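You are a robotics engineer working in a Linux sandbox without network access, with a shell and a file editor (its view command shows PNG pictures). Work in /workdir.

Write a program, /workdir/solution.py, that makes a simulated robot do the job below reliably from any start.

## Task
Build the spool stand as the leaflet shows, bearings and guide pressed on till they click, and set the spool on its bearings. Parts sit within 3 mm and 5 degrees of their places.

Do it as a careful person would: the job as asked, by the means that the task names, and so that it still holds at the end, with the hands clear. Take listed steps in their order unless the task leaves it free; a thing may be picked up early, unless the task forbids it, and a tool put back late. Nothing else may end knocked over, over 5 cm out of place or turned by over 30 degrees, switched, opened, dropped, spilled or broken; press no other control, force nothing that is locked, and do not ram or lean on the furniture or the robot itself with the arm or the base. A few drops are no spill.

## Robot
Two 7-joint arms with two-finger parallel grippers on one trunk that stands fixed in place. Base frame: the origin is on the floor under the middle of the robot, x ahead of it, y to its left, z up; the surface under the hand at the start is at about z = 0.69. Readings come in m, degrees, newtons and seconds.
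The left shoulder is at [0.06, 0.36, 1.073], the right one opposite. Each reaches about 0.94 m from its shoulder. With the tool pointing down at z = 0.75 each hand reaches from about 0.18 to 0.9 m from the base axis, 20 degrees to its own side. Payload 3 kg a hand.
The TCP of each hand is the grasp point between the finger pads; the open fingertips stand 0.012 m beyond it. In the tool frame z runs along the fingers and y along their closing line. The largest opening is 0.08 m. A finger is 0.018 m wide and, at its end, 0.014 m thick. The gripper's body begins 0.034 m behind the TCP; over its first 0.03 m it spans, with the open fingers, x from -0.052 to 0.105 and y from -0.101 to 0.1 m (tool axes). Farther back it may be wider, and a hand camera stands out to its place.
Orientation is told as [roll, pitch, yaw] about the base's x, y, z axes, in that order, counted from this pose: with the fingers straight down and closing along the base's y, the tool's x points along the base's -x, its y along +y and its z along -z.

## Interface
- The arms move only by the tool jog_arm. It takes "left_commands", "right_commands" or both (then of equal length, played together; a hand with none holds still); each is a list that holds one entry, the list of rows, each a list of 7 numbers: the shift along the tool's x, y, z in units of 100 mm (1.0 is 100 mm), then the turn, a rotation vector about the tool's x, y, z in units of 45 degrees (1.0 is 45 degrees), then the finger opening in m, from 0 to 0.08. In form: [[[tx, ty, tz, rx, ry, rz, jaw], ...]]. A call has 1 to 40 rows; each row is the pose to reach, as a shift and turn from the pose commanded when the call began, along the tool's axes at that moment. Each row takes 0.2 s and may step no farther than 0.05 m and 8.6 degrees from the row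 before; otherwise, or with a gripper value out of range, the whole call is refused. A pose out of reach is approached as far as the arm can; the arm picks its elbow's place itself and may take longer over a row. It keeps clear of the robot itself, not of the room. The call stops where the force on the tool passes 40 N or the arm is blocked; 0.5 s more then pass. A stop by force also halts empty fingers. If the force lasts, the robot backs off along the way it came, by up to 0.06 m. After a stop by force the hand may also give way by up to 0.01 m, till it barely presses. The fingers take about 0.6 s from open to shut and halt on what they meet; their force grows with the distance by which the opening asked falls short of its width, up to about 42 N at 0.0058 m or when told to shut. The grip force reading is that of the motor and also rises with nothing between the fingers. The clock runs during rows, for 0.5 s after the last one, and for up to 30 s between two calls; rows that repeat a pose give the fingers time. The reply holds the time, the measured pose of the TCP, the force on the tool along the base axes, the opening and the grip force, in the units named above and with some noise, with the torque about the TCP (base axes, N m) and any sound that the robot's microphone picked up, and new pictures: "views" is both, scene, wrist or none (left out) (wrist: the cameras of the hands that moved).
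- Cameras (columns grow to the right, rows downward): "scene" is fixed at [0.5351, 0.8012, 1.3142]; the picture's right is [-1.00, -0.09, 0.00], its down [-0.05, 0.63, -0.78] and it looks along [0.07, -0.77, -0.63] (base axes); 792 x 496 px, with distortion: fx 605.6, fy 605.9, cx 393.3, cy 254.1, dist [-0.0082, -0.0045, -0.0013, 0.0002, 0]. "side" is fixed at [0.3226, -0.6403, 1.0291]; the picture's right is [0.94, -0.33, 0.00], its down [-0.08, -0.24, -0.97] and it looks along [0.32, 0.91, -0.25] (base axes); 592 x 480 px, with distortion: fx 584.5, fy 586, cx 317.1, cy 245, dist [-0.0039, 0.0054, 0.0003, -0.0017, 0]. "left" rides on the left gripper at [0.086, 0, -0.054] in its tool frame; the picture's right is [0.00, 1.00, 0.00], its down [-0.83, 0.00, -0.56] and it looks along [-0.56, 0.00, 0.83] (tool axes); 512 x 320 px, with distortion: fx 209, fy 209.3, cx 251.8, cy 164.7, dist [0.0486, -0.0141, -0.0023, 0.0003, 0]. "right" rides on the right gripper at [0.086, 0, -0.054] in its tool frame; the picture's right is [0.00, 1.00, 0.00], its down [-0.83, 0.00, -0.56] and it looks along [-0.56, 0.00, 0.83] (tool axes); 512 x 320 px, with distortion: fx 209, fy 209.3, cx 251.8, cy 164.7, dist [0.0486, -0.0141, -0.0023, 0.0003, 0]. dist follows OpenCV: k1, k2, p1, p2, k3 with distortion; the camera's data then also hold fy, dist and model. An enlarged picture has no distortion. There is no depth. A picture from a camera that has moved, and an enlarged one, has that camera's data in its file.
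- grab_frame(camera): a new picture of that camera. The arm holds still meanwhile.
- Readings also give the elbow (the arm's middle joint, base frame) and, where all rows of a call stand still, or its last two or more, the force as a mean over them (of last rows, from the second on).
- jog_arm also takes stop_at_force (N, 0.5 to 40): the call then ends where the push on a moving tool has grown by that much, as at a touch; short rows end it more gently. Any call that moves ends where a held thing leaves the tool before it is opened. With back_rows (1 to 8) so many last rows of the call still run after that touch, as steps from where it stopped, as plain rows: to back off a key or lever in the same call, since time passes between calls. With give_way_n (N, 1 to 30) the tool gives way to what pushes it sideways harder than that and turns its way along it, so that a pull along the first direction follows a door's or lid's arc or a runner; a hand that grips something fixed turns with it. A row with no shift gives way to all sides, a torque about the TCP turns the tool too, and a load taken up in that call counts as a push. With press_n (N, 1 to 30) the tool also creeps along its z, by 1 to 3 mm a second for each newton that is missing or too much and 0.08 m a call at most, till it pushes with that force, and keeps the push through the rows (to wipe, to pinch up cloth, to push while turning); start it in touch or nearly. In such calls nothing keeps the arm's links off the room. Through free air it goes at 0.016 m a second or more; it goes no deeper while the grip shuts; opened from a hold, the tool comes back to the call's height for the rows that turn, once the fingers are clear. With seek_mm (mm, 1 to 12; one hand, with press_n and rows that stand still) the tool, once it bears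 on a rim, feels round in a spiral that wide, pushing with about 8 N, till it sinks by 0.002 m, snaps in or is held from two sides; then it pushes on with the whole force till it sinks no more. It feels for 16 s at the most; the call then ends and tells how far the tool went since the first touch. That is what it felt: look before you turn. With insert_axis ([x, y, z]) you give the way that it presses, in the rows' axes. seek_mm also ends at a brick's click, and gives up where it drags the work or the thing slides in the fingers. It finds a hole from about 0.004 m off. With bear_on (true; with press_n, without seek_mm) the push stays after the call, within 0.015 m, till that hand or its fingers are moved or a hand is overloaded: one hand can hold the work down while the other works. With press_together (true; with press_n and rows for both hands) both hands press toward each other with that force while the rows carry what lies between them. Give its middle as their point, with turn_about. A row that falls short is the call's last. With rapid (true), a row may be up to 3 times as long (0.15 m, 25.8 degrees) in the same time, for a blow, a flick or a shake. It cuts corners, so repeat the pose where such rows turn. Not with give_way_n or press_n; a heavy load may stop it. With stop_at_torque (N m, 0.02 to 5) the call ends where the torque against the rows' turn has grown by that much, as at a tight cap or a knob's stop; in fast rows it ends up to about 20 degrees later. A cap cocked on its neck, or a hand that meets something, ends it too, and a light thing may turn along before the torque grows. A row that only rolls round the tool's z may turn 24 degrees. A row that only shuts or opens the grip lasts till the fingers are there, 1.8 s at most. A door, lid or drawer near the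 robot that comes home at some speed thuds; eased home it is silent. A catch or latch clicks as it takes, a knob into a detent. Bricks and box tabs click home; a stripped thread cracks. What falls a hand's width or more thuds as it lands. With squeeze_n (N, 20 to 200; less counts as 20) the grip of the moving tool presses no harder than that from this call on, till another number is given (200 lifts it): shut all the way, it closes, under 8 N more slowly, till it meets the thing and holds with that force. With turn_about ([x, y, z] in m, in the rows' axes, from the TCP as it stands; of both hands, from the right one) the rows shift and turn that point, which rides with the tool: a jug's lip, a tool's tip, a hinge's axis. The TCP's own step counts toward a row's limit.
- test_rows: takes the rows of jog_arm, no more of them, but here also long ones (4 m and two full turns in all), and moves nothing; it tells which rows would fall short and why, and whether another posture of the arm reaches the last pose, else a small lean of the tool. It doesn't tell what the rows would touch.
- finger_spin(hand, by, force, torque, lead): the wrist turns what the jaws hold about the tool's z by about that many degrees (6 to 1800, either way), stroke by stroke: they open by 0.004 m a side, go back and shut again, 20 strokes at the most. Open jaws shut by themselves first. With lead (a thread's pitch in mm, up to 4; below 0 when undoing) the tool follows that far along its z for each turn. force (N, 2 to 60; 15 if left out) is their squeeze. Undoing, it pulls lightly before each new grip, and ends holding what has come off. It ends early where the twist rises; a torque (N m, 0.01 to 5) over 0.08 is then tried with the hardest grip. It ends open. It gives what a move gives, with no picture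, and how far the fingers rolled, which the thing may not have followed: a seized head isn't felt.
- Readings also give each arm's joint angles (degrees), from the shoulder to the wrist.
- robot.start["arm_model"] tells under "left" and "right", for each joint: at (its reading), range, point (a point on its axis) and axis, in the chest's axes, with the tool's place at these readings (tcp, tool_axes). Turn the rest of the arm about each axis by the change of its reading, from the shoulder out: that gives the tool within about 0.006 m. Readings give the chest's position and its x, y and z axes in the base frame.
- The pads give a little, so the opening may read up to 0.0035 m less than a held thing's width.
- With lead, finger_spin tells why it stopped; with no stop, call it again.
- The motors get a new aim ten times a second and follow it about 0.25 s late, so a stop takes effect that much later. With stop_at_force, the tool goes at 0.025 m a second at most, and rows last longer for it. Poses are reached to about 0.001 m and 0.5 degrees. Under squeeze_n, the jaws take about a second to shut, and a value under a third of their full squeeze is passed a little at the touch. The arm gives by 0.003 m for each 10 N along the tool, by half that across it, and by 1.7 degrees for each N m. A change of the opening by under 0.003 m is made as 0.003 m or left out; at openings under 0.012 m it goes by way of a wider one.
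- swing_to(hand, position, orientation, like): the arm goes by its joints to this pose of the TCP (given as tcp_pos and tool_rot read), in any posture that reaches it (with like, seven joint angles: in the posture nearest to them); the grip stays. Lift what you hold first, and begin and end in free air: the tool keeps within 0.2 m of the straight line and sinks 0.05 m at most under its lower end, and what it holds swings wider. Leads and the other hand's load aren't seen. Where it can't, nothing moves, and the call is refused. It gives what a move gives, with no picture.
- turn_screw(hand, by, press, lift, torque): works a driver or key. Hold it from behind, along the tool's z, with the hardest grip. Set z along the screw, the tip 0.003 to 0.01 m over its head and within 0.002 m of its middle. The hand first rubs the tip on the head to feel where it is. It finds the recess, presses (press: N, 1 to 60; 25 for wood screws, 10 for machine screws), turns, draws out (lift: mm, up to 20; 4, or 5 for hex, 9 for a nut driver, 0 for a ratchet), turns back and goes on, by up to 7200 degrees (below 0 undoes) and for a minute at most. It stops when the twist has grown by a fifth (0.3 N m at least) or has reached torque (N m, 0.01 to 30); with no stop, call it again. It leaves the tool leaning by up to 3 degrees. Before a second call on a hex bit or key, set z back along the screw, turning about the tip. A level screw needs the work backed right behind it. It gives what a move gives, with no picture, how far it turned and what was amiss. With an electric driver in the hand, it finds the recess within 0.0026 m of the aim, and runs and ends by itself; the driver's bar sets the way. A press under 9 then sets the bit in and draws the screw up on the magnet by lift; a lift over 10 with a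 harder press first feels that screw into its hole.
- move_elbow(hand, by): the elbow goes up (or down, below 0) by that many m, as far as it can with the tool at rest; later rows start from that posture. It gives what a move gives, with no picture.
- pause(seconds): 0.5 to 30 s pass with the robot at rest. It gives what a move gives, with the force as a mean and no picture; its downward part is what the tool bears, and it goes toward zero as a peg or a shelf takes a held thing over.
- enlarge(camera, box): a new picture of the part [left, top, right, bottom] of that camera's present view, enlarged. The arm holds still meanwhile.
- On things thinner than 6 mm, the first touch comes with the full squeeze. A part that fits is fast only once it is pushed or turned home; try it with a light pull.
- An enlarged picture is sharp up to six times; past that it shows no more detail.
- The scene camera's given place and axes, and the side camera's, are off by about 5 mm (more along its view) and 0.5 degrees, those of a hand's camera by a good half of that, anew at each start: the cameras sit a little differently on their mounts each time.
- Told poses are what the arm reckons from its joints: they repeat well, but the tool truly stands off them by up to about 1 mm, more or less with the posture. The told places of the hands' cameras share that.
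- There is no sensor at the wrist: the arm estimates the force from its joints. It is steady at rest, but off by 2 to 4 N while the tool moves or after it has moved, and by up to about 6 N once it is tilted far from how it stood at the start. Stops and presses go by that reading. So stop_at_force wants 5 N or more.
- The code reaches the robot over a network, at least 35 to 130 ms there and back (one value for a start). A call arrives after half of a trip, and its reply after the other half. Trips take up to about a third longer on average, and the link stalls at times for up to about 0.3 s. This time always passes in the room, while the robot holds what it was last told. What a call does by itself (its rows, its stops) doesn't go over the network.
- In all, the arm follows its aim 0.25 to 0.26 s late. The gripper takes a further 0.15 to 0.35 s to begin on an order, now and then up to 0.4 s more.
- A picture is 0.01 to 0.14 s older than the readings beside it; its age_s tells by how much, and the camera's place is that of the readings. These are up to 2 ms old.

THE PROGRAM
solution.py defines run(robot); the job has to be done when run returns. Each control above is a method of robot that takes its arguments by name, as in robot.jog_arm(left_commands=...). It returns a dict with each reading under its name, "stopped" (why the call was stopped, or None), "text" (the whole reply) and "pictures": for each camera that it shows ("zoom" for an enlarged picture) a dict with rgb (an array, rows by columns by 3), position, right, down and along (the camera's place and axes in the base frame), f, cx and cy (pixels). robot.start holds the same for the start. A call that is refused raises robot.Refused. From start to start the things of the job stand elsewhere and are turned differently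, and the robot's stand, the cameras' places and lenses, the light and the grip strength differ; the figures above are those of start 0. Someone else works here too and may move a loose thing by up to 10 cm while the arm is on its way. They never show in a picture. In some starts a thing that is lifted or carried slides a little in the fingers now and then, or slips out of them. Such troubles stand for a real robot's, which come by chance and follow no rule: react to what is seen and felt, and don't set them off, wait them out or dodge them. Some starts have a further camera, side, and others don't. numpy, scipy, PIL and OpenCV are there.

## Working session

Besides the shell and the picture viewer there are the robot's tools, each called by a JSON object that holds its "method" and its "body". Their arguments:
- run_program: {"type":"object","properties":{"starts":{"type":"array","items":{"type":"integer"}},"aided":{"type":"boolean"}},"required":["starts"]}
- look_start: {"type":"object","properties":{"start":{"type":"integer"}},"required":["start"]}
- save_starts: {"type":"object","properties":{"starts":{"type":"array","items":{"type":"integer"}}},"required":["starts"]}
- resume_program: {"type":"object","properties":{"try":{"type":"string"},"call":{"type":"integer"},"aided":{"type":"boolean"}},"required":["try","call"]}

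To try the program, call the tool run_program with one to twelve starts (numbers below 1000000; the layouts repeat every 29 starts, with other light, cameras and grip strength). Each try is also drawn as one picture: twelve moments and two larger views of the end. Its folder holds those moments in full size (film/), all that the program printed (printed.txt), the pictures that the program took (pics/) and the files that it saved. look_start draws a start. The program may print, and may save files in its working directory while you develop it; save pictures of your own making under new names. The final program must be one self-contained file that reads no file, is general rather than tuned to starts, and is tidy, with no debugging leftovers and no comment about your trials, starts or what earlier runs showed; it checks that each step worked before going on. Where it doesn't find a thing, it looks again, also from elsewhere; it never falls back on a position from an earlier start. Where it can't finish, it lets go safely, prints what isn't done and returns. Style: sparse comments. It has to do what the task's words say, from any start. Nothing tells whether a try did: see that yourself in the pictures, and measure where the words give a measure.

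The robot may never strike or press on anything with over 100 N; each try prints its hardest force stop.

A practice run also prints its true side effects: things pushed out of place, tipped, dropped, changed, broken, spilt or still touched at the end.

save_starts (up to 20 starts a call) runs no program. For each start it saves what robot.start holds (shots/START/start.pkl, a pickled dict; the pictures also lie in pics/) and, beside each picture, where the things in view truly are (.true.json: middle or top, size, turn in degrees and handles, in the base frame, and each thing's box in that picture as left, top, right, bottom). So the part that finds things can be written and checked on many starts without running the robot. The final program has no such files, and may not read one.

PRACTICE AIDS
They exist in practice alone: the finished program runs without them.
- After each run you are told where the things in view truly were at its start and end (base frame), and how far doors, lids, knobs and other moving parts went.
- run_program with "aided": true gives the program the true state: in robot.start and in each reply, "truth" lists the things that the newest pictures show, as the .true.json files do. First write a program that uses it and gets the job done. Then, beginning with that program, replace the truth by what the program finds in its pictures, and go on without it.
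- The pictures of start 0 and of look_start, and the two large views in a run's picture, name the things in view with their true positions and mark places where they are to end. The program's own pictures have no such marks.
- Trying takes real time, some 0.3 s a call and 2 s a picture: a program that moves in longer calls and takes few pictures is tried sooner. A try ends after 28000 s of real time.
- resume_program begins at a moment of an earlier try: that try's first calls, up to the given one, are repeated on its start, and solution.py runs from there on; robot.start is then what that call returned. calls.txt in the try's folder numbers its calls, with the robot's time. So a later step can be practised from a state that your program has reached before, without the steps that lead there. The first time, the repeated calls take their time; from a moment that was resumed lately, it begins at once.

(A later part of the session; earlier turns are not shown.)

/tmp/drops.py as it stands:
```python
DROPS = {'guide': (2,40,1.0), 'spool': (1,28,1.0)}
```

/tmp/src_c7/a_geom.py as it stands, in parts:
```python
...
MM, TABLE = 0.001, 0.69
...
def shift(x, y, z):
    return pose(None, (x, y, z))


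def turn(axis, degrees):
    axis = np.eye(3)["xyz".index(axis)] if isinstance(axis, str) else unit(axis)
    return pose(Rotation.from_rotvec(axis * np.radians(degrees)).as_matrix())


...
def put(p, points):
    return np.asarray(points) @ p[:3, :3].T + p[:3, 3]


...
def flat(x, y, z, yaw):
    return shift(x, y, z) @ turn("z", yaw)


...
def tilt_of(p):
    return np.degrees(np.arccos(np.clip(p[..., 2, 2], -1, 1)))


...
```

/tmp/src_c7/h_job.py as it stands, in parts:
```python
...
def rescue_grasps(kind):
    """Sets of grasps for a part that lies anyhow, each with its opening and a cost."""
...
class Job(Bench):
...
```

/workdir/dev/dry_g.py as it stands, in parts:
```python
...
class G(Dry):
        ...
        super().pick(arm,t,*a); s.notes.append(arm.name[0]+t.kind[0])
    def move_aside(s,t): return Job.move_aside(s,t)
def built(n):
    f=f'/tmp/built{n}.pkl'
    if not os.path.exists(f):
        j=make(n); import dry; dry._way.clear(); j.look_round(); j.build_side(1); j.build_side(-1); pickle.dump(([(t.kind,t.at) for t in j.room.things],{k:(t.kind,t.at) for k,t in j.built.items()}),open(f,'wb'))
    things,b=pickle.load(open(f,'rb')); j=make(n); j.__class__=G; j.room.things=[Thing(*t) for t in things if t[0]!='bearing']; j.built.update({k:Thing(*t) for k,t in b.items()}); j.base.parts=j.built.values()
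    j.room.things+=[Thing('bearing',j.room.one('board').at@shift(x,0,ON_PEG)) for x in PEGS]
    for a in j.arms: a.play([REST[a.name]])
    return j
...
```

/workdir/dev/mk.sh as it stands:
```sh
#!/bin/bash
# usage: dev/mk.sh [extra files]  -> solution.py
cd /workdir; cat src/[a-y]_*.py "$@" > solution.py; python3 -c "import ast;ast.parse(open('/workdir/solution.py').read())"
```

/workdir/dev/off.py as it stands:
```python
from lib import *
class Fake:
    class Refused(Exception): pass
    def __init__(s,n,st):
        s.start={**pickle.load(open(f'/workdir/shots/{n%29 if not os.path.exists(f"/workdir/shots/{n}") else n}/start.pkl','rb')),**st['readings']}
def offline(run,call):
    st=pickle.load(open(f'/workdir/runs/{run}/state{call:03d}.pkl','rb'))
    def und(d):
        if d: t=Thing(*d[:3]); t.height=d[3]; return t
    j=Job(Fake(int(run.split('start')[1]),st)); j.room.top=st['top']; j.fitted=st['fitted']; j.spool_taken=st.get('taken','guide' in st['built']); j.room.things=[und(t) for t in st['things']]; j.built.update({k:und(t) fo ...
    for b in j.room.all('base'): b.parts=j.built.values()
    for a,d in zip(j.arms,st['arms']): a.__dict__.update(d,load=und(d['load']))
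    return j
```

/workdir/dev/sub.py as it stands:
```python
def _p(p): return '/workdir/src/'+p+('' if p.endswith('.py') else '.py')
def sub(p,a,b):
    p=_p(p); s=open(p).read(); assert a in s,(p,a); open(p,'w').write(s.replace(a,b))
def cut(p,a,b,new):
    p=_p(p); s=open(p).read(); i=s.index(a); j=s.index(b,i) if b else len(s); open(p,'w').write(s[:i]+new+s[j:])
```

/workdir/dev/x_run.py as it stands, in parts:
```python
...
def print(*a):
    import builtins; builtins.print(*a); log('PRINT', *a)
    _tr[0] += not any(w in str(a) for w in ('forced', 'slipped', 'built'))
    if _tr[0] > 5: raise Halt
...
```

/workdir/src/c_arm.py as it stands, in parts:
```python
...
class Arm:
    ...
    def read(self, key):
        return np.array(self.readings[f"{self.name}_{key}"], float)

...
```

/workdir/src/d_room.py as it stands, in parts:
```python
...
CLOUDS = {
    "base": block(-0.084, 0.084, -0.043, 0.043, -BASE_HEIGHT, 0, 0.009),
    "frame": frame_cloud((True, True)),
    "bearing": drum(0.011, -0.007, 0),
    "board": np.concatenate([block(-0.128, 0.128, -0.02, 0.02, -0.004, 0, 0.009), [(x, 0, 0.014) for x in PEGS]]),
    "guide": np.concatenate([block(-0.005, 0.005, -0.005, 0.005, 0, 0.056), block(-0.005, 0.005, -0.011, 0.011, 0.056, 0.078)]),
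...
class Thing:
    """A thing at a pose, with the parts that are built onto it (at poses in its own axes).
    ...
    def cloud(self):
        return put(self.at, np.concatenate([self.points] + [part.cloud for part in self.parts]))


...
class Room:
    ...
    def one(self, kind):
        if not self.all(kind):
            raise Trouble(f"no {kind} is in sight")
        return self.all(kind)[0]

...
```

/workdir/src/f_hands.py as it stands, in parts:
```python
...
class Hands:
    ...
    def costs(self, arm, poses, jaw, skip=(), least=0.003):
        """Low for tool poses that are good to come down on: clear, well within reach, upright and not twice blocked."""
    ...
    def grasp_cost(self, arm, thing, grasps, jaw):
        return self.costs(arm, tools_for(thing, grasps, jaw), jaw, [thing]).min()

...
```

```bash
cd /workdir; cat dev/dry.py; cat src/d_room.py
```

```text
from off import *
import time
ROOMS=pickle.load(open('/workdir/dev/rooms.pkl','rb'))
def _set(a,p):
    q=a.solve(p)[0][0]; t=p@inv(DOWN)
    a.readings[a.name+'_tcp_pos']=p[:3,3]; a.readings[a.name+'_tool_rot']=Rotation.from_matrix(t[:3,:3]).as_euler('xyz',degrees=True); a.readings[a.name+'_joint angles']=q; a.aim=p
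def play(s,path,**o):
    r=s.solve(path[-1])[2][0]
    if r<-3: raise Trouble(f'{s.name} unreachable {np.round(path[-1][:3,3]*1000)} {r:.0f} q{s.solve(path[-1])[0][0].astype(int)} from {s.read("joint angles").astype(int)}')
    _set(s,path[-1]); return False
Arm.play=play
def grip(s,jaw): s.jaw,s.load=jaw,None; s.readings[s.name+'_gripper_width']=jaw; return jaw
Arm.grip=grip
def take(s,kind,at,low,high): s.held=s.grip((low+high)/2); s.load=Thing(kind,inv(s.pose)@at)
Arm.take=take
Arm.lift_elbow=lambda s:None
class Dry(Job):
    pend=None
    def see(s,arm,thing,reach=0): pass
    def see_load(s,arm,eye=None): pass
    def calibrate(s): pass
    def make_out(s,thing):
        middle=thing.cloud.mean(0); tools = [hold((*middle[:2], TABLE), yaw, lean) @ shift(0, 0, -0.17) for lean in (0, 20, 40) for yaw in range(0, 360, 30)]
        s.travel(s.left, tools[s.best(s.left, tools, OPEN)], OPEN)
    def look_round(s,closely=False):
        for arm in s.arms: s.travel(arm, hold(OVERVIEW[arm.name], 0), OPEN)
        s.travel(s.right, REST['right'])
        if _way: s.base.at=shift(*_way.pop())@s.base.at; s.notes.append('tow')
        s.base.parts=s.built.values()
        if closely:
            for f in s.room.all('frame'): s.make_out(f)
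    def lower(s,arm,target,force=10,step=0.004):
        arm.feel(target,step=step); f=sys._getframe(1).f_code.co_name
        return {'feel_foot':0.012,'insert':0.002,'push_down':0.004+force*0.0006}.get(f,0)
    def check_pins(s,frame):
        arm, tools = s.left, [raised(frame.level @ frame_grasps(k)[0], 0.05) for k in (-1, 1)]
        s.travel(arm, tools[s.best(arm, tools, OPEN)], OPEN)
        done=getattr(frame,'done',False); frame.done=True; frame.points=frame_cloud([done]*2)
        return [0,0] if done else [None,None]
    def nudge(s,t): r=super().nudge(t); s.notes.append('nudge' if r else 'nonudge'); return r
    def move_aside(s,t): s.notes.append('aside'); return super().move_aside(t)
    def spool_seated(s): return apart(s.room.one('spool').at,s.seat)[0]<0.04
_way=[]; _tow=plan_tow
def plan_tow(*a):
    h,w=_tow(*a); _way[:]=[w]; return h,w
import lib; lib.plan_tow=plan_tow
def make(n):
    j=Dry(Fake(n,{'readings':{}})); j.notes=[]; top,things=ROOMS[n]; j.room.top=top; j.room.things=[Thing(k,a.copy()) for k,a in things]+[Thing('next table',shift(*top.min_bound,TABLE))]
    for f in j.room.all('frame'): f.points=frame_cloud((False,False))
    return j
def disturb(j,kind,rng):
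    t=j.room.all(kind)[rng.integers(len(j.room.all(kind)))]; others=[o for o in j.room.things if o is not t]
    for _ in range(200):
        d=heading(rng.uniform(0,360))*rng.uniform(0.06,0.1); c=t.cloud+d
        low=[o for o in others if o.kind!='leaflet']; lf=j.room.one('leaflet').cloud
        if j.room.distance(c,low).min()>0.012 and inset(j.room.top,c).min()>0.015 and cKDTree(lf).query(c)[0].min()>0.015 and put(inv(j.room.one('leaflet').at),c)[:,0].max()<0:
            t.at=shift(*d)@t.at; return f'{kind}->{np.round(t.place[:2]*1000).astype(int)}'
    return 'none'
def go(n,kind,seed):
    j=make(n); rng=np.random.default_rng(seed*100+n); _way.clear(); t0=time.time()
    what=disturb(j,kind,rng) if kind!='-' else ''
    res='ok'
    try:
        j.look_round(kind=='frame')
        for name,step in (('f1',lambda:j.build_side(1)),('f2',lambda:j.build_side(-1)),('guide',j.plant_guide),('spool',j.load_spool)):
            step()
    except Trouble as e:
        import traceback
        res=f'FAIL {name if "name" in dir() else ""} {e} @'+'/'.join(f.name for f in traceback.extract_tb(e.__traceback__)[2:])
    print(n,seed,what,res,*j.notes,f'{time.time()-t0:.0f}s',flush=True); return j
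if __name__=='__main__':
    for seed in map(int,sys.argv[2].split(',')):
        for n in (map(int,sys.argv[3:]) if sys.argv[3:] else range(29)): go(n,sys.argv[1],seed)


# ---------------------------------------------------------------- what the hands have to keep off

def block(x0, x1, y0, y1, z0, z1, step=0.007):
    spans = ((x0, x1), (y0, y1), (z0, z1))
    points = np.array(list(itertools.product(*(np.linspace(a, b, int((b - a) / step) + 2) for a, b in spans))))
    return points[np.isclose(points[:, :, None], spans).any((1, 2))]


def drum(radius, z0, z1, step=0.007):
    points = block(-radius, radius, -radius, radius, z0, z1, step)
    points[:, :2] *= np.minimum(1, radius / (np.linalg.norm(points[:, :2], axis=1, keepdims=True) + 1e-9))
    return points


def frame_cloud(filled):
    """A frame's points, with a bearing on those of its pins that are filled."""
    plate = [FRAME.points(np.eye(4))[::2], block(-0.05, 0.05, 0.006, 0.014, -0.004, 0.004, 0.01)]
    return np.concatenate(plate + [drum(0.011 if full else 0.004, 0.005, 0.015) + pin for pin, full in zip(PINS, filled)])


SAG = 0.008  # allowance for a load that slides down in the fingers
PEGS, PINS = (-0.106, -0.053, 0, 0.053, 0.106), [np.array([x, PIN_Y, 0]) for x in (-PIN_X, PIN_X)]
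CLOUDS = {
    "base": block(-0.084, 0.084, -0.043, 0.043, -BASE_HEIGHT, 0, 0.009),
    "frame": frame_cloud((True, True)),
    "bearing": drum(0.011, -0.007, 0),
    "board": np.concatenate([block(-0.128, 0.128, -0.02, 0.02, -0.004, 0, 0.009), [(x, 0, 0.014) for x in PEGS]]),
    "guide": np.concatenate([block(-0.005, 0.005, -0.005, 0.005, 0, 0.056), block(-0.005, 0.005, -0.011, 0.011, 0.056, 0.078)]),
    "spool": put(turn("x", 90), drum(0.07, -0.023, 0.023, 0.01)),
    "toppled spool": drum(0.07, -0.023, 0.023, 0.01),
    "cradle": block(-0.05, 0.05, -0.03, 0.03, 0, 0.018, 0.009),
    "leaflet": block(0, 0, -0.23, 0.23, 0, 0.3, 0.012),
    "next table": block(-0.04, 0.5, -0.14, -0.01, 0.052, 0.052, 0.012),
}


class Thing:
    """A thing at a pose, with the parts that are built onto it (at poses in its own axes).

    Unless it is askew, it is known to rest level at its first height."""

    def __init__(self, kind, at, askew=False):
        self.kind, self.at, self.askew, self.parts = kind, at, askew, []
        self.height, self.points = at[2, 3], CLOUDS[kind]

    @property
    def place(self):
        return self.at[:3, 3]

    @property
    def level(self):
        return self.at if self.askew else flat(*self.place[:2], self.height, bearing_of(self.at[:3, 0]))

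    @property
    def cloud(self):
        return put(self.at, np.concatenate([self.points] + [part.cloud for part in self.parts]))


def hand_boxes(jaw, solid):
    """Boxes (low corner, high corner) round the gripper's body, its camera and, last, the fingers; solid fills their gap."""
    boxes = [((-0.022, -0.104, -0.05), (0.022, 0.104, -0.034)), ((-0.032, -0.104, -0.105), (0.032, 0.104, -0.05)),
             ((-0.052, -0.018, -0.08), (0, 0.018, -0.036)), ((0, -0.024, -0.092), (0.107, 0.024, -0.036)),
             ((-0.034, -0.1, -0.14), (0.034, 0, -0.105))]
    for inner, outer, z0, z1 in ((0, 0.015, -0.008, 0.012), (0.002, 0.022, -0.021, -0.008), (0.006, 0.029, -0.034, -0.021)):
        inner, outer = 0 if solid else jaw / 2 + inner, jaw / 2 + outer
        boxes += [((-0.01, inner, z0), (0.01, outer, z1)), ((-0.01, -outer, z0), (0.01, -inner, z1))]
    return np.array(boxes)


def inset(outline, points):
    """How far points lie inside a convex outline."""
    return -(np.asarray(points)[..., :2] @ outline.equations[:, :2].T + outline.equations[:, 2]).max(-1)


class Room:
    def __init__(self):
        self.things, self.top = [], None

    def all(self, *kinds):
        return [thing for thing in self.things if thing.kind in kinds]

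    def one(self, kind):
        if not self.all(kind):
            raise Trouble(f"no {kind} is in sight")
        return self.all(kind)[0]

    def tree(self, skip=()):
        """The points of all things but these, and but what they rest on."""
        points = np.concatenate([t.cloud for t in self.things if t not in skip] + [[(9.0, 9.0, 9.0)]])
        return cKDTree(points[points[:, 2] > min((t.cloud[:, 2].min() + 0.003 * (1 + t.askew) for t in skip), default=0)])

    def distance(self, points, things):
        """Level distance from points to the nearest of these things."""
        cloud = np.concatenate([thing.cloud for thing in things] + [[(9.0, 9.0, 9.0)]])
        return cKDTree(cloud[:, :2]).query(np.asarray(points)[..., :2])[0]

    def clearance(self, arm, poses, jaw, skip=(), passing=False, limit=0.02):
        """For each tool pose, the gap (up to limit) between the things and the arm with its load; -1 out of reach."""
        poses, tree, boxes = np.array(poses).reshape(-1, 4, 4), self.tree(skip), hand_boxes(jaw, passing)
        _, joints, room = arm.solve(poses, any_roll=passing)
        middle, half = boxes.mean(1), (boxes[:, 1] - boxes[:, 0]) / 2
        load, gaps = arm.load.cloud if arm.load else None, np.full(len(poses), -1.0)
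        for k in np.flatnonzero(room > 0):
            at, (elbow, wrist) = poses[k], joints[k, 3:5]
            balls = np.array([put(at, (0, 0, -0.125)), put(at, (0, 0, -0.2)), wrist, 0.8 * wrist + 0.2 * elbow])
            gap = (tree.query(balls, distance_upper_bound=0.11)[0] - (0.05, 0.065, 0.085, 0.07)).min()
            near = put(inv(at), tree.data[tree.query_ball_point(put(at, (0, 0, -0.045)), 0.145 + limit)])
            near = near[near[:, 2] < 0.012 + limit]
            if len(near):
                gap = min(gap, np.linalg.norm((abs(near[:, None] - middle) - half).clip(0), axis=2).min())
            if arm.load:
                gap = min(gap, tree.query(put(at, load) - UP * SAG * passing, distance_upper_bound=limit)[0].min())
            height = put(at, middle)[:, 2] - half @ abs(at[2, :3]) - TABLE
            gaps[k] = min(gap, height[:-6].min(), limit) if height[-6:].min() > -0.002 else 0
        return gaps
```

```bash
cd /workdir; cat src/a_geom.py src/c_arm.py
```

```text
import contextlib
import copy
import itertools

import cv2
import numpy as np
from scipy.ndimage import gaussian_filter1d
from scipy.spatial import ConvexHull, cKDTree
from scipy.spatial.transform import Rotation

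MM, TABLE = 0.001, 0.69
X, Y, UP = np.eye(3)


class Trouble(Exception):
    """A step did not work; the caller may look again and retry."""


# ---------------------------------------------------------------- poses (4 x 4)

def pose(rot=None, pos=(0, 0, 0)):
    out = np.eye(4)
    if rot is not None:
        out[:3, :3] = rot
    out[:3, 3] = pos
    return out


def shift(x, y, z):
    return pose(None, (x, y, z))


def turn(axis, degrees):
    axis = np.eye(3)["xyz".index(axis)] if isinstance(axis, str) else unit(axis)
    return pose(Rotation.from_rotvec(axis * np.radians(degrees)).as_matrix())


def facing(x, z, pos):
    return pose(np.stack([x, np.cross(z, x), z], 1), pos)


def twist(x):
    return pose(Rotation.from_rotvec(x[3:]).as_matrix(), x[:3])


def untwist(p):
    return np.r_[p[:3, 3], Rotation.from_matrix(p[:3, :3]).as_rotvec()]


def inv(p):
    return pose(p[:3, :3].T, -p[:3, :3].T @ p[:3, 3])


def put(p, points):
    return np.asarray(points) @ p[:3, :3].T + p[:3, 3]


def unit(v):
    v = np.asarray(v, float)
    return v / np.maximum(np.linalg.norm(v, axis=-1, keepdims=True), 1e-12)


def heading(degrees):
    return np.array([np.cos(np.radians(degrees)), np.sin(np.radians(degrees)), 0.0])


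def bearing_of(v):
    return float(np.degrees(np.arctan2(v[1], v[0])))


def wrap(degrees):
    return (degrees + 180) % 360 - 180


def flat(x, y, z, yaw):
    return shift(x, y, z) @ turn("z", yaw)


def raised(p, height):
    return shift(0, 0, height) @ p


def drawn_off(tool, height):
    """The tool this much higher, on a way that keeps its pads in their planes."""
    way = UP - tool[:3, 1] * tool[2, 1]
    return shift(*way * height / max(way[2], 0.3)) @ tool


def tilt_of(p):
    return np.degrees(np.arccos(np.clip(p[..., 2, 2], -1, 1)))


def apart(a, b):
    d = untwist(inv(a) @ b)
    return float(np.linalg.norm(d[:3])), float(np.degrees(np.linalg.norm(d[3:])))


def between(a, b, t):
    rot = a[:3, :3] @ twist(untwist(inv(a) @ b) * t)[:3, :3]
    return pose(rot, a[:3, 3] * (1 - t) + b[:3, 3] * t)


def stepped(poses, step):
    """The way through these poses, after the first, in steps of at most this length and 7 degrees."""
    path = []
    for a, b in zip(poses, poses[1:]):
        far, turned = apart(a, b)
        count = int(max(far / step, turned / 7)) + 1
        path += [between(a, b, (k + 1) / count) for k in range(count)]
    return path


DOWN = pose(np.diag([-1.0, 1.0, -1.0]))
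FLIP, OVER = turn("z", 180), turn("y", 180)
CAMERA = pose(np.array([[0, -0.8273, -0.5617], [1, 0, 0], [0, -0.5617, 0.8273]]), (0.086, 0, -0.054))
CAMERA[:3, :3] = Rotation.from_matrix(CAMERA[:3, :3]).as_matrix()


def hold(point, yaw, lean=0):
    """Tool pose at a point: fingers down, camera toward yaw + 180, the hand leaning toward yaw."""
    return flat(*point, yaw) @ turn("y", lean) @ DOWN


OPEN, STRETCHED = 0.08, 40


# ---------------------------------------------------------------- one arm

def finger_shape(jaw):
    shape, face = Shape(), (1, 0, -1)
    for side in (-1, 1):
        def y(beyond):
            return side * (jaw / 2 + beyond)
        shape.line((0.00918, y(0.0035), 0.00938), (0.00918, y(0.0085), 0.00938), face, (0, 0, -1), Shape.STEP, MM)
        shape.line((0.00918, y(0.00934), 0.008), (0.00918, y(0.00934), -0.005), face, (0, -side, 0), Shape.STEP, 1.3 * MM)
        shape.line((-0.00918, y(0.0035), -0.00533), (-0.00918, y(0.0075), -0.00533), face, (1, 0, 0), Shape.STEP, MM)
    return shape


class Arm:
    def __init__(self, robot, name, readings):
        self.robot, self.name, self.readings = robot, name, readings
        model = robot.start["arm_model"][name]
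        self.zero, self.range = np.array(model["at"]), np.array(model["range"])
        self.axes, self.points = unit(model["axis"]), np.array(model["point"])
        self.home = pose(Rotation.from_matrix(np.transpose(model["tool_axes"])).as_matrix(), model["tcp"])
        self.chest = pose(np.transpose(robot.start["chest axes"]), robot.start["chest position"])
        self.shoulder = put(self.chest, self.points[0])
        self.aim, self.jaw = self.pose, min(self.width, OPEN)
        self.mount, self.white, self.load, self.sounds = CAMERA, np.ones(3), None, ""

    def read(self, key):
        return np.array(self.readings[f"{self.name}_{key}"], float)

    @property
    def pose(self):
        rot = Rotation.from_euler("xyz", self.read("tool_rot"), degrees=True).as_matrix()
        return pose(rot, self.read("tcp_pos")) @ DOWN

    @property
    def width(self):
        return float(self.read("gripper_width"))

    def forward(self, q):
        """Tool poses, joint axes and joint points for rows of joint angles."""
        chain, axes, points = np.tile(self.chest, (len(q), 1, 1)), [], []
        for angle, axis, point in zip(np.radians(q - self.zero).T, self.axes, self.points):
            axes.append(chain[:, :3, :3] @ axis)
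            points.append(chain[:, :3, :3] @ point + chain[:, :3, 3])
            step = np.tile(np.eye(4), (len(q), 1, 1))
            step[:, :3, :3] = Rotation.from_rotvec(np.outer(angle, axis)).as_matrix()
            step[:, :3, 3] = point - step[:, :3, :3] @ point
            chain = chain @ step
        return chain @ self.home, np.stack(axes, 1), np.stack(points, 1)

    def solve(self, poses, any_roll=False):
        """Elbow-up joint angles for tool poses, their joint points, and the room left to any limit (degrees)."""
        poses = np.array(poses).reshape(-1, 4, 4)
        q = np.tile([0.0, 20, 0, 100, 0, 60, 0], (len(poses), 1))
        way = poses[:, :3, 3] - 0.2 * poses[:, :3, 2] - self.shoulder
        q[:, 0] = np.degrees(np.arctan2(way[:, 1], way[:, 0])) * np.sign(self.axes[0, 2])
        for used in [[0, 1, 3, 4, 5]] * 19 + [[0, 1, 2, 3, 4, 5]] * 4:
            tool, axes, points = self.forward(q)
            tip, z = tool[:, None, :3, 3], tool[:, None, :3, 2]
            error = np.concatenate([poses[:, :3, 3] - tip[:, 0], 0.3 * (poses[:, :3, 2] - z[:, 0])], 1)
            jac = np.concatenate([np.cross(axes, tip - points), 0.3 * np.cross(axes, z)], 2)[:, used]
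            normal = jac @ jac.transpose(0, 2, 1) + 4e-4 * np.eye(len(used))
            step = np.degrees(np.linalg.solve(normal, jac @ error[..., None])[..., 0])
            q[:, used] += step / np.maximum(abs(step).max(1, keepdims=True) / 20, 1)
            q[:, 3] = q[:, 3].clip(STRETCHED - 8, None)
        x, wanted, middle = tool[:, :3, 0], poses[:, :3, 0], self.range[6].mean()
        roll = np.degrees(np.arctan2((np.cross(x, wanted) * axes[:, 6]).sum(1), (x * wanted).sum(1)))
        q[:, 6] = middle + wrap(roll - middle)
        room = np.minimum(q - self.range[:, 0], self.range[:, 1] - q)[:, :6 if any_roll else 7]
        room = np.minimum(room.min(1), q[:, 3] - STRETCHED)
        return q, points, np.where(np.linalg.norm(error, axis=1) < 0.002, room, -90)

    def play(self, path, **options):
        """Plays poses as rows and tells whether the touch that was asked for ended them."""
        while path:
            back = inv(self.aim)
            steps = list(itertools.takewhile(lambda s: np.linalg.norm(s[3:]) < 2.8, (untwist(back @ p) for p in path[:40])))
            rows = [[*map(float, s[:3] * 10), *map(float, np.degrees(s[3:]) / 45), float(self.jaw)] for s in steps]
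            reply = self.robot.jog_arm(**{self.name + "_commands": [rows]}, **options)
            self.readings.update(reply)
            self.sounds += str(reply.get("heard") or "")
            played, path = [self.aim, *path[:len(rows)]], path[len(rows):]
            self.aim = played[-1]
            if reply["stopped"]:
                self.aim = min(stepped(played, 0.0003), key=lambda p: np.dot(apart(p, self.pose), (1, 0.0003)))
            if self.load and self.width < self.held - 0.003:
                kind, self.load = self.load.kind, None
                raise Trouble(f"the {kind} slipped out of the {self.name} hand")
            if reply["stopped"]:
                if "stop_at_force" not in options:
                    raise Trouble(f"the {self.name} arm was stopped: {reply['stopped']}")
                return True
        return False

    def feel(self, *targets, step, **options):
        """A move that may meet something and stay off its target."""
        return self.play(stepped([self.aim, *targets], step) + [targets[-1]], **options)

    def move(self, *targets, step=0.035):
        """A move through free air, corrected till the hand is there."""
        for _ in range(3):
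            self.play(stepped([self.aim, *targets], step) + [targets[-1]] * 2)
            far, turned = apart(self.aim, self.pose)
            if far < 0.0012 and turned < 1:
                return
            if far > 0.005 or turned > 3:
                self.lift_elbow()
            self.aim, targets = self.pose, targets[-1:]
        if far > 0.005 or turned > 3:
            raise Trouble(f"the {self.name} arm fell short")

    def track(self, target):
        """Close poses on the straight way to the target, turned as by evenly turning joints."""
        q0, q1 = self.read("joint angles"), self.solve(target)[0][0]
        share = np.linspace(0, 1, int(max(abs(q1 - q0).max() / 5, apart(self.aim, target)[0] / 0.018)) + 2)
        poses = self.forward(q0 + np.outer(share, q1 - q0))[0]
        poses[0], poses[-1] = self.aim, target
        poses[:, :3, 3] = np.linspace(self.aim[:3, 3], target[:3, 3], len(poses))
        return poses

    def lift_elbow(self):
        self.readings.update(self.robot.move_elbow(hand=self.name, by=0.2))
        self.aim = self.pose

    def grip(self, jaw):
        self.jaw, self.load = jaw, None
        self.play([self.aim] * 3)
        return self.width

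    def take(self, kind, at, low, high):
        """Shuts the fingers on a thing at this pose; their opening has to come to rest between low and high."""
        self.held = self.grip(0)
        if not low < self.held < high:
            raise Trouble(f"the {self.name} hand did not get hold of the {kind}")
        self.load = Thing(kind, inv(self.pose) @ at)

    def photo(self, points=None, margin=0.008):
        """An enlarged picture that shows these points, or the whole view."""
        view = Picture(self.robot.start["pictures"][self.name], self.pose, self.mount)
        low, high = np.zeros(2), view.size
        if points is not None:
            points = np.reshape(points, (-1, 3))
            uv = view.project(points)
            pad = margin * view.f / np.linalg.norm(points - view.camera[:3, 3], axis=1).min()
            low, high = (uv.min(0) - pad).clip(0, view.size), (uv.max(0) + pad).clip(0, view.size)
            half = view.size * np.clip(((high - low) / view.size).max(), 1 / 6, 1) / 2
            middle = ((low + high) / 2).clip(half, view.size - half)
            low, high = middle - half, middle + half
        reply = self.robot.enlarge(camera=self.name, box=[int(round(v)) for v in (*low, *high)])
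        raw = reply["pictures"]["zoom"]
        rot = Rotation.from_matrix(np.stack([raw["right"], raw["down"], raw["along"]], 1)).as_matrix()
        hand = pose(rot @ CAMERA[:3, :3].T, self.pose[:3, 3])
        picture = Picture(raw, hand, self.mount, self.white)
        picture.hide_fingers(self.width)
        return picture

    def calibrate(self):
        """Finds how the camera sits on the hand from pictures of the fingers."""
        shots = []
        for jaw in (0.03, OPEN):
            shape = finger_shape(self.grip(jaw))
            picture = self.photo(shape.points(self.pose), 0.012)
            picture.hidden[:] = 0
            shots.append((picture, shape))

        def remount(x):
            for picture, _ in shots:
                picture.mount = shift(*x[:3] * 3 * MM) @ CAMERA @ twist(np.r_[0, 0, 0, np.radians(x[3:] * 0.3)])

        def residuals(x):
            remount(x)
            return np.concatenate([misfit(p, p.hand, e) for (p, _), e in zip(shots, found)])

        offsets = grid(0.012, 0.012, 0.012, step=MM)
        score = sum(contrast(p, shape, p.hand, offsets, MM) for p, shape in shots)
        x = np.r_[-offsets[score.argmax()] / (3 * MM), 0, 0, 0]
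        for reach in (0.002, 0.0015, 0.001, 0.0005):
            remount(x)
            found = [find_edges(p, shape, p.hand, reach) for p, shape in shots]
            x = refine(residuals, x, 1.0)
        if (abs(residuals(x)) < 1).sum() < 0.5 * sum(e[3] for e in found):
            raise Trouble(f"the {self.name} camera does not show the fingers clearly")
        self.mount = shots[0][0].mount
```

```bash
cd /workdir/dev; cat > /tmp/patch_g.py <<'EOF'
import re
s=open('dry_g.py').read()
s=s.replace("""    def move_aside(s,t): return Job.move_aside(s,t)""","""    def move_aside(s,t):
        if os.environ.get('V'):
            print('  aside',np.round(t.cloud.mean(0)*1000).astype(int),'tilt',round(float(tilt_of(t.at))),'zdir',np.round(t.at[:3,2],2),'xdir',np.round(t.at[:3,0],2),[(a.name[0],[int(min(999,s.grasp_cost(a,t,g,j)+c)) for g,j,c in rescue_grasps(t.kind)]) for a in s.arms])
        return Job.move_aside(s,t)""")
open('dry_g.py','w').write(s)
EOF
python3 /tmp/patch_g.py; ./mk.sh; V=1 OMP_NUM_THREADS=1 python3 dry_g.py 0 9 19 26 27
```

```text
  aside [644  64 695] tilt 90 zdir [ 0.86 -0.51  0.  ] xdir [ 0. -0. -1.] [('l', [999, 999, 999, 101, 130, 999, 999, 999, 999, 999, 999]), ('r', [999, 999, 999, 102, 121, 999, 999, 999, 999, 999, 999])]
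  aside [680 570 695] tilt 90 zdir [0.97 0.25 0.  ] xdir [ 0.  0. -1.] [('l', [999, 70, 999, 80, 119, 999, 999, 999, 999, 999, 999]), ('r', [999, 999, 999, 999, 999, 999, 999, 999, 999, 999, 999])]
  aside [680 570 695] tilt 90 zdir [0.97 0.25 0.  ] xdir [ 0.  0. -1.] [('l', [999, 70, 999, 80, 119, 999, 999, 999, 999, 999, 999]), ('r', [999, 999, 999, 999, 999, 999, 999, 999, 999, 999, 999])]
  aside [680 570 695] tilt 90 zdir [0.97 0.25 0.  ] xdir [ 0.  0. -1.] [('l', [999, 70, 999, 80, 119, 999, 999, 999, 999, 999, 999]), ('r', [999, 999, 999, 999, 999, 999, 999, 999, 999, 999, 999])]
  aside [680 570 695] tilt 90 zdir [0.97 0.25 0.  ] xdir [ 0.  0. -1.] [('l', [999, 70, 999, 80, 119, 999, 999, 999, 999, 999, 999]), ('r', [999, 999, 999, 999, 999, 999, 999, 999, 999, 999, 999])]
  aside [680 570 695] tilt 90 zdir [0.97 0.25 0.  ] xdir [ 0.  0. -1.] [('l', [999, 70, 999, 80, 119, 999, 999, 999, 999, 999, 999]), ('r', [999, 999, 999, 999, 999, 999, 999, 999, 999, 999, 999])]
9 0 [644  64] flat FAIL the left hand has no room there @stand_guide/pick/pick/best lg lg lg lg lg lg 8s
  aside [760  14 699] tilt 85 zdir [-0.2  -0.98  0.09] xdir [ 0.98 -0.2  -0.  ] [('l', [999, 999, 999, 999, 999, 999, 999, 999, 999, 999, 999]), ('r', [999, 999, 999, 999, 999, 999, 999, 999, 999, 999, 999])]
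  aside [760  14 699] tilt 85 zdir [-0.2  -0.98  0.09] xdir [ 0.98 -0.2  -0.  ] [('l', [999, 999, 999, 999, 999, 999, 999, 999, 96, 121, 999]), ('r', [999, 999, 999, 999, 999, 999, 999, 999, 999, 999, 999])]
  aside [630 740 700] tilt 85 zdir [ 0.75 -0.66  0.09] xdir [0.66 0.75 0.  ] [('l', [999, 999, 999, 999, 999, 999, 103, 999, 85, 117, 139]), ('r', [999, 999, 999, 999, 999, 999, 999, 999, 999, 999, 999])]
  aside [630 740 700] tilt 85 zdir [ 0.75 -0.66  0.09] xdir [0.66 0.75 0.  ] [('l', [999, 999, 999, 999, 999, 999, 103, 999, 85, 117, 139]), ('r', [999, 999, 999, 999, 999, 999, 999, 999, 999, 999, 999])]
  aside [630 740 700] tilt 85 zdir [ 0.75 -0.66  0.09] xdir [0.66 0.75 0.  ] [('l', [999, 999, 999, 999, 999, 999, 103, 999, 85, 117, 139]), ('r', [999, 999, 999, 999, 999, 999, 999, 999, 999, 999, 999])]
  aside [630 740 700] tilt 85 zdir [ 0.75 -0.66  0.09] xdir [0.66 0.75 0.  ] [('l', [999, 999, 999, 999, 999, 999, 103, 999, 85, 117, 139]), ('r', [999, 999, 999, 999, 999, 999, 999, 999, 999, 999, 999])]
19 0 [760  14] edge FAIL the left hand has no room there @stand_guide/pick/pick/best nonudge SPOOL ls lg lg lg lg lg 12s
  aside [761  41 695] tilt 90 zdir [ 0.58 -0.82  0.  ] xdir [ 0. -0. -1.] [('l', [999, 999, 999, 82, 112, 999, 999, 999, 999, 999, 999]), ('r', [999, 999, 999, 999, 999, 999, 999, 999, 999, 999, 999])]
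  aside [700 580 695] tilt 90 zdir [ 0.99 -0.17  0.  ] xdir [ 0.  0. -1.] [('l', [999, 70, 999, 80, 111, 999, 999, 999, 999, 999, 999]), ('r', [999, 999, 999, 999, 999, 999, 999, 999, 999, 999, 999])]
  aside [700 580 695] tilt 90 zdir [ 0.99 -0.17  0.  ] xdir [ 0.  0. -1.] [('l', [999, 70, 999, 80, 111, 999, 999, 999, 999, 999, 999]), ('r', [999, 999, 999, 999, 999, 999, 999, 999, 999, 999, 999])]
  aside [700 580 695] tilt 90 zdir [ 0.99 -0.17  0.  ] xdir [ 0.  0. -1.] [('l', [999, 70, 999, 80, 111, 999, 999, 999, 999, 999, 999]), ('r', [999, 999, 999, 999, 999, 999, 999, 999, 999, 999, 999])]
  aside [700 580 695] tilt 90 zdir [ 0.99 -0.17  0.  ] xdir [ 0.  0. -1.] [('l', [999, 70, 999, 80, 111, 999, 999, 999, 999, 999, 999]), ('r', [999, 999, 999, 999, 999, 999, 999, 999, 999, 999, 999])]
  aside [700 580 695] tilt 90 zdir [ 0.99 -0.17  0.  ] xdir [ 0.  0. -1.] [('l', [999, 70, 999, 80, 111, 999, 999, 999, 999, 999, 999]), ('r', [999, 999, 999, 999, 999, 999, 999, 999, 999, 999, 999])]
26 0 [761  41] flat FAIL the left hand has no room there @stand_guide/pick/pick/best lg lg lg lg lg lg 8s
  aside [746 -26 695] tilt 90 zdir [ 0.25 -0.97  0.  ] xdir [ 0. -0. -1.] [('l', [999, 999, 999, 100, 121, 999, 999, 999, 999, 999, 999]), ('r', [999, 71, 999, 83, 999, 999, 999, 999, 999, 999, 999])]
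  aside [720 490 695] tilt 90 zdir [ 0.86 -0.51  0.  ] xdir [ 0.  0. -1.] [('l', [999, 70, 999, 80, 112, 999, 999, 999, 999, 999, 999]), ('r', [999, 999, 999, 999, 999, 999, 999, 999, 999, 999, 999])]
  aside [720 490 695] tilt 90 zdir [ 0.86 -0.51  0.  ] xdir [ 0.  0. -1.] [('l', [999, 70, 999, 80, 112, 999, 999, 999, 999, 999, 999]), ('r', [999, 999, 999, 999, 999, 999, 999, 999, 999, 999, 999])]
  aside [720 490 695] tilt 90 zdir [ 0.86 -0.51  0.  ] xdir [ 0.  0. -1.] [('l', [999, 70, 999, 80, 112, 999, 999, 999, 999, 999, 999]), ('r', [999, 999, 999, 999, 999, 999, 999, 999, 999, 999, 999])]
  aside [720 490 695] tilt 90 zdir [ 0.86 -0.51  0.  ] xdir [ 0.  0. -1.] [('l', [999, 70, 999, 80, 112, 999, 999, 999, 999, 999, 999]), ('r', [999, 999, 999, 999, 999, 999, 999, 999, 999, 999, 999])]
  aside [720 490 695] tilt 90 zdir [ 0.86 -0.51  0.  ] xdir [ 0.  0. -1.] [('l', [999, 70, 999, 80, 112, 999, 999, 999, 999, 999, 999]), ('r', [999, 999, 999, 999, 999, 999, 999, 999, 999, 999, 999])]
27 0 [746 -26] flat FAIL the left hand has no room there @stand_guide/pick/pick/best lg lg lg lg lg lg 7s
```

```bash
cd /workdir/dev; cat > t1.py <<'EOF'
import sys; sys.argv=['x','999999',]
import warnings; warnings.filterwarnings("ignore")
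src=open('dry_g.py').read().split('for seed in')[0]; exec(src)
j=built(9); g=j.room.one('guide'); j.room.things.remove(g)
for spot in ((0.68,0.57),(0.6,0.5),(0.55,0.5)):
  for name,st in (('flat',turn('y',90)),('edge',turn('y',85)@turn('z',90))):
    cloud=put(st,CLOUDS['guide']); out=[]
    for yaw in range(0,360,15):
        at=flat(*spot,TABLE,yaw)@shift(*-cloud.mean(0)[:2],-cloud[:,2].min())@st
        grasps = [grasp for grasps, _, cost in rescue_grasps('guide') if cost == 0 for grasp in grasps]
        c=j.costs(j.left,at@np.array(grasps),0.036).min()
        t=Thing('guide',at,True)
        c2=j.grasp_cost(j.left,t,grasps,0.036)
        out.append((int(min(c,999)),int(min(c2,999))))
    print(spot,name,out)
EOF
OMP_NUM_THREADS=1 python3 t1.py
```

```text
(0.68, 0.57) flat [(999, 999), (999, 999), (999, 999), (999, 999), (999, 999), (69, 66), (62, 59), (62, 59), (62, 59), (62, 59), (62, 59), (62, 59), (62, 59), (999, 999), (68, 65), (61, 58), (62, 58), (62, 58), (62, 58), (62, 58), (62, 58), (61, 58), (999, 999), (999, 999)]
(0.68, 0.57) edge [(999, 999), (999, 999), (999, 999), (999, 999), (54, 54), (38, 38), (38, 38), (38, 38), (38, 38), (38, 38), (38, 38), (38, 38), (38, 38), (56, 56), (37, 37), (37, 37), (37, 37), (37, 37), (37, 37), (37, 37), (37, 37), (37, 37), (42, 42), (999, 999)]
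(0.6, 0.5) flat [(61, 58), (62, 58), (62, 58), (62, 59), (62, 59), (62, 59), (62, 59), (62, 59), (62, 59), (62, 59), (62, 59), (62, 59), (73, 70), (999, 999), (79, 79), (999, 999), (999, 999), (61, 58), (62, 62), (63, 59), (61, 58), (999, 999), (999, 999), (61, 59)]
(0.6, 0.5) edge [(37, 37), (37, 37), (37, 37), (37, 37), (37, 37), (37, 37), (38, 38), (38, 38), (38, 38), (38, 38), (38, 38), (37, 37), (44, 44), (999, 999), (69, 69), (999, 999), (60, 60), (37, 37), (42, 42), (44, 44), (37, 37), (47, 47), (999, 999), (53, 53)]
(0.55, 0.5) flat [(61, 58), (62, 58), (62, 58), (62, 58), (62, 59), (62, 59), (62, 59), (62, 59), (62, 59), (62, 59), (62, 59), (62, 58), (74, 70), (999, 999), (77, 74), (61, 58), (63, 63), (999, 999), (61, 58), (61, 58), (61, 58), (61, 58), (61, 58), (999, 999)]
(0.55, 0.5) edge [(37, 37), (37, 37), (37, 37), (37, 37), (37, 37), (37, 37), (37, 37), (37, 37), (37, 37), (37, 37), (37, 37), (37, 37), (47, 47), (999, 999), (50, 50), (37, 37), (56, 56), (44, 44), (37, 37), (37, 37), (37, 37), (37, 37), (37, 37), (54, 54)]
```

```bash
cd /workdir/dev; cat > e1.py <<'EOF'
from sub import *
sub('h_job',"0.036).min() < 60","0.036).min() < 66")
EOF
python3 e1.py; ./mk.sh; (OMP_NUM_THREADS=1 python3 dry_g.py 0,2 > /tmp/g0.txt 2>&1 &  OMP_NUM_THREADS=1 timeout 560 python3 dry_g.py 1,3 > /tmp/g1.txt 2>&1; wait) ; grep -c . /tmp/g0.txt /tmp/g1.txt; grep FAIL /tmp/g0.txt /tmp/g1.txt
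```

```text
/tmp/g0.txt:58
/tmp/g1.txt:58
/tmp/g0.txt:19 0 [760  14] edge FAIL the left hand has no room there @stand_guide/pick/pick/best nonudge SPOOL ls lg lg lg lg lg 10s
/tmp/g0.txt:5 2 [810 219] flat FAIL there is no getting at the guide @stand_guide/move_aside/move_aside nonudge 3s
/tmp/g1.txt:12 1 [ 692 -226] edge FAIL there is no getting at the guide @stand_guide/move_aside/move_aside nonudge SPOOL ls nudge nonudge 8s
/tmp/g1.txt:28 1 [724  88] flat FAIL there is no getting at the guide @stand_guide/move_aside/move_aside nonudge SPOOL ls nonudge 1s
/tmp/g1.txt:0 3 [ 590 -177] edge FAIL there is no getting at the guide @stand_guide/move_aside/move_aside nonudge SPOOL ls nudge nonudge 6s
/tmp/g1.txt:10 3 [613  -1] edge FAIL there is no getting at the guide @stand_guide/move_aside/move_aside nonudge SPOOL ls nonudge 8s
/tmp/g1.txt:12 3 [770   1] flat FAIL the left hand has no room there @stand_guide/pick/pick/best nudge nudge nudge nudge nudge nudge 6s
```

```bash
cd /workdir/dev; (OMP_NUM_THREADS=1 python3 dry.py - 0 $(seq 0 14) > /tmp/d0.txt 2>&1 &  OMP_NUM_THREADS=1 timeout 560 python3 dry.py - 0 $(seq 15 28) > /tmp/d1.txt 2>&1; wait) ; cat /tmp/d0.txt /tmp/d1.txt | cut -c1-150; cat res.sh; cat x_top.py x_run.py x_drop.py
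```

```text
0 0  ok aside aside tow 7s
1 0  ok aside tow 7s
2 0  ok aside aside tow tow tow 9s
3 0  ok aside aside tow 8s
4 0  ok aside aside tow tow 8s
5 0  ok aside aside tow tow 8s
6 0  ok aside aside tow 7s
7 0  ok aside aside tow tow 8s
8 0  ok aside aside tow 7s
9 0  ok aside aside tow 7s
10 0  ok aside tow 7s
11 0  ok aside aside tow tow tow 9s
12 0  ok aside aside tow 7s
13 0  ok aside aside tow 7s
14 0  ok aside aside tow 7s
15 0  ok aside aside tow tow 8s
16 0  ok aside aside tow tow 8s
17 0  ok aside aside tow tow 7s
18 0  ok aside aside tow 7s
19 0  ok aside aside tow 7s
20 0  ok aside aside tow 8s
21 0  ok aside tow 7s
22 0  ok aside aside tow tow tow 8s
23 0  ok aside aside tow 7s
24 0  ok aside aside tow tow 9s
25 0  ok aside aside tow 7s
26 0  ok aside aside tow 8s
27 0  ok aside aside tow 7s
28 0  ok aside tow 7s
#!/bin/bash
# res.sh run call firststep laststep+1 'DROPS dict'
echo "RES = ('$1', $2, $3, $4); DROPS = ${5:-{\}}" > /tmp/drops.py; /workdir/dev/mk.sh dev/hooks.py /tmp/drops.py dev/x_drop.py dev/x_run.py dev/x_res.py
def run(robot):
    j = restore(robot, RES[0], RES[1])
    steps = [("the first frame", lambda: j.build_side(1)), ("the second frame", lambda: j.build_side(-1)), ("the guide", j.plant_guide), ("the spool", j.load_spool)][RES[2]:RES[3]]
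    try:
        j.room.top = None; j.look_round(True)
        while steps and j.attempt(*steps[0]): del steps[0]
        j.withdraw()
    except Halt: pass

class Halt(Exception): pass
_tr=[0]
def print(*a):
    import builtins; builtins.print(*a); log('PRINT', *a)
    _tr[0] += not any(w in str(a) for w in ('forced', 'slipped', 'built'))
    if _tr[0] > 5: raise Halt
def run(robot):
    try: Job(Spy(robot)).work()
    except Halt: pass

# forced drops (practice only): DROPS[kind] = (how many, most rows after the grip)
_rng = np.random.default_rng(int(_time.time()))
_left = {k: v[0] for k, v in DROPS.items()}; _rows = {}
_take = Arm.take
def take(self, kind, *a):
    _take(self, kind, *a)
    if not _rows.get('kind') == kind or _rows['n'] is None:
        _rows.update(kind=kind, n=int(_rng.integers(3, DROPS[kind][1])) if _left.get(kind, 0) > 0 and _rng.random() < DROPS[kind][2] else None)
Arm.take = take
_play2 = Arm.play
def play2(self, path, **o):
    if self.load and _rows.get('n') is not None and self.load.kind == _rows['kind']:
        if _rows['n'] < len(path):
            n, kind = max(1, _rows['n']), self.load.kind; _rows['n'] = None; _left[kind] -= 1
            path = path[:n + 4][-999:]; head, path = path[:max(0, len(path) - 20)], path[max(0, len(path) - 20):]
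            if head: _play2(self, head)
            back = inv(self.aim); steps = [untwist(back @ p) for p in path]
            rows = [[*map(float, s[:3] * 10), *map(float, np.degrees(s[3:]) / 45), 0.0 if k < len(steps) - 4 else min(0.08, self.held + 0.016)] for k, s in enumerate(steps)]
            rows[-1][6] = min(0.08, self.held + 0.016)
            reply = self.robot.jog_arm(**{self.name + '_commands': [rows + rows[-1:] * 3]}); self.readings.update(reply)
            self.aim, self.load, self.jaw = (self.pose if reply['stopped'] else path[-1]), None, rows[-1][6]
            log('FORCED DROP', kind, P(self.pose))
            raise Trouble(f'forced drop of the {kind}')
        _rows['n'] -= len(path)
    return _play2(self, path, **o)
Arm.play = play2
_lg = Job.let_go
def _let_go(self, *a): _rows['n'] = None; return _lg(self, *a)
Job.let_go = _let_go
TRIES = 14
```

```bash
cd /workdir; ls runs/065_start92 | head -20; ls runs/065_start93 runs/065_start98 runs/065_start100 runs/065_start95 | grep state; dev/res.sh 065_start92 515 2 4; cat dev/x_res.py; cat dev/ev.sh dev/sum.sh
```

```text
any031.jpg
any031.pkl
any032.jpg
any032.pkl
any096.jpg
any096.pkl
any097.jpg
any097.pkl
any151.jpg
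any151.pkl
any176.jpg
any176.pkl
any187.jpg
any187.pkl
any198.jpg
any198.pkl
any209.jpg
any209.pkl
any221.jpg
any221.pkl
state010.pkl
state017.pkl
state024.pkl
state029.pkl
state072.pkl
state083.pkl
state094.pkl
state102.pkl
state109.pkl
state118.pkl
state138.pkl
state164.pkl
state176.pkl
state186.pkl
state199.pkl
state211.pkl
state234.pkl
state263.pkl
state275.pkl
state287.pkl
state302.pkl
state310.pkl
state311.pkl
state316.pkl
state328.pkl
state333.pkl
state345.pkl
state350.pkl
state363.pkl
state368.pkl
state383.pkl
state388.pkl
state402.pkl
state407.pkl
state419.pkl
state010.pkl
state017.pkl
state028.pkl
state039.pkl
state047.pkl
state056.pkl
state065.pkl
state085.pkl
state113.pkl
state126.pkl
state137.pkl
state150.pkl
state163.pkl
state186.pkl
state215.pkl
state226.pkl
state236.pkl
state249.pkl
state257.pkl
state258.pkl
state263.pkl
state276.pkl
state281.pkl
state294.pkl
state299.pkl
state311.pkl
state316.pkl
state325.pkl
state330.pkl
state341.pkl
state346.pkl
state358.pkl
state010.pkl
state017.pkl
state028.pkl
state039.pkl
state047.pkl
state054.pkl
state063.pkl
state084.pkl
state111.pkl
state124.pkl
state136.pkl
state149.pkl
state160.pkl
state185.pkl
state213.pkl
state225.pkl
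state236.pkl
state249.pkl
state257.pkl
state259.pkl
state264.pkl
state275.pkl
state280.pkl
state292.pkl
state297.pkl
state308.pkl
state313.pkl
state324.pkl
state329.pkl
state338.pkl
state344.pkl
state349.pkl
state361.pkl
state010.pkl
state017.pkl
state028.pkl
state036.pkl
state041.pkl
state086.pkl
state098.pkl
state105.pkl
state120.pkl
state134.pkl
state144.pkl
state154.pkl
state176.pkl
state202.pkl
state215.pkl
state225.pkl
state239.pkl
state252.pkl
state276.pkl
state281.pkl
state325.pkl
state348.pkl
state378.pkl
state392.pkl
state402.pkl
state415.pkl
state422.pkl
state423.pkl
state428.pkl
state441.pkl
state446.pkl
state459.pkl
state464.pkl
state473.pkl
state478.pkl
state491.pkl
state496.pkl
state507.pkl
state512.pkl
state524.pkl
def run(robot):
    j = restore(robot, RES[0], RES[1])
    steps = [("the first frame", lambda: j.build_side(1)), ("the second frame", lambda: j.build_side(-1)), ("the guide", j.plant_guide), ("the spool", j.load_spool)][RES[2]:RES[3]]
    try:
        while steps and j.attempt(*steps[0]): del steps[0]
        j.withdraw()
    except Halt: pass
#!/bin/bash
# ev.sh rundir [from] [to]: events only
sed 's/  */ /g' /workdir/runs/$1/log.txt | awk -v a=${2:-0} -v b=${3:-9999} '{n=substr($1,2)+0; if(n>=a&&n<=b)print}' | grep -E '>>|<<|ROOM|any[0-9]|FORCED|PRINT|HEARD' | grep -v -E 'lower |see_load|find_bear|>> (make_out|look_round|set_down|fetch_|fit_bear|press|insert|place_base)' | sed 's/.*HEARD/   HEARD/; s/{.heard.*} heard://' | cut -c1-${4:-150}
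#!/bin/bash
# sum.sh rundir [from] [to]: condensed events
/workdir/dev/ev.sh "$1" ${2:-0} ${3:-9999} 260 | grep -v -E '>> (set_bear|recover|build_side|load_sp|spool_se|put_away|hand_over|feel_foot|lower_sp|plant)|HEARD|<< press|seated False' | sed 's/spool\[[^]]*\][-0-9]* //; s/rpy//' | cut -c1-170
```

{"method": "resume_program", "body": {"try": "065_start92", "call": 515, "aided": true}}

```text
start 92: the program ran to its end; ended at 1472 s after 76 calls; force stops 0; side effects: none; picture: runs/066_start92/film.png
truly, at the start (base frame, m): stand base middle [0.816, 0.171, 0.698], turned 132.0 degrees; side frame middle [0.583, 0.298, 0.699], turned 66.0 degrees; side frame middle [0.717, 0.348, 0.699], turned 8.0 degrees; sample spool middle [0.768, -0.08, 0.766], turned 1.0 degrees; ball bearing middle [0.608, 0.132, 0.705], turned -83.0 degrees; ball bearing middle [0.615, 0.08, 0.705], turned -83.0 degrees; ball bearing middle [0.622, 0.027, 0.705], turned -83.0 degrees; ball bearing middle [0.629, -0.025, 0.705], turned -83.0 degrees; filament guide middle [0.636, -0.078, 0.733], turned -83.0 degrees; spool cradle middle [0.768, -0.08, 0.698], turned 1.0 degrees; peg board middle [0.622, 0.027, 0.699], turned -83.0 degrees
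truly, at the end (base frame, m): stand base middle [0.747, 0.296, 0.698], turned 123.0 degrees; side frame middle [0.773, 0.299, 0.721], turned -57.0 degrees; side frame middle [0.734, 0.273, 0.721], turned 123.0 degrees; sample spool middle [0.754, 0.286, 0.793], turned 123.0 degrees; ball bearing middle [0.761, 0.24, 0.724], turned 126.0 degrees; ball bearing middle [0.714, 0.31, 0.724], turned 126.0 degrees; ball bearing middle [0.746, 0.331, 0.724], turned 39.0 degrees; ball bearing middle [0.793, 0.261, 0.724], turned 120.0 degrees; filament guide middle [0.708, 0.354, 0.735], turned 123.0 degrees
```

```bash
cd /workdir; dev/sum.sh 066_start92 | head -30; dev/res.sh 065_start93 276 2 4
```

```text
[515] >> move_aside guide
[515] >> pick left guide 0.026 
[532] any3 guide share 0.87 4.6s
[532] << make_out guide [650.25 514.05 693.29] [-79.28 86.19 -2.28] True tilt 89
[532] >> move_aside guide
[532] >> pick left guide 0.036 
[546] any5 guide share 0.77 5.0s
[546] << make_out guide [658.16 557.42 683.89] [ -0.16 -0.35 122.54] False tilt 0
[546] >> pick left guide 0.034 
[562] << insert 7.9
[565] >> pick left spool 0.08 
[585] << seated True [-0.11 -0.2 -0.65] [ 0.3 19.27 -0.09]
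```

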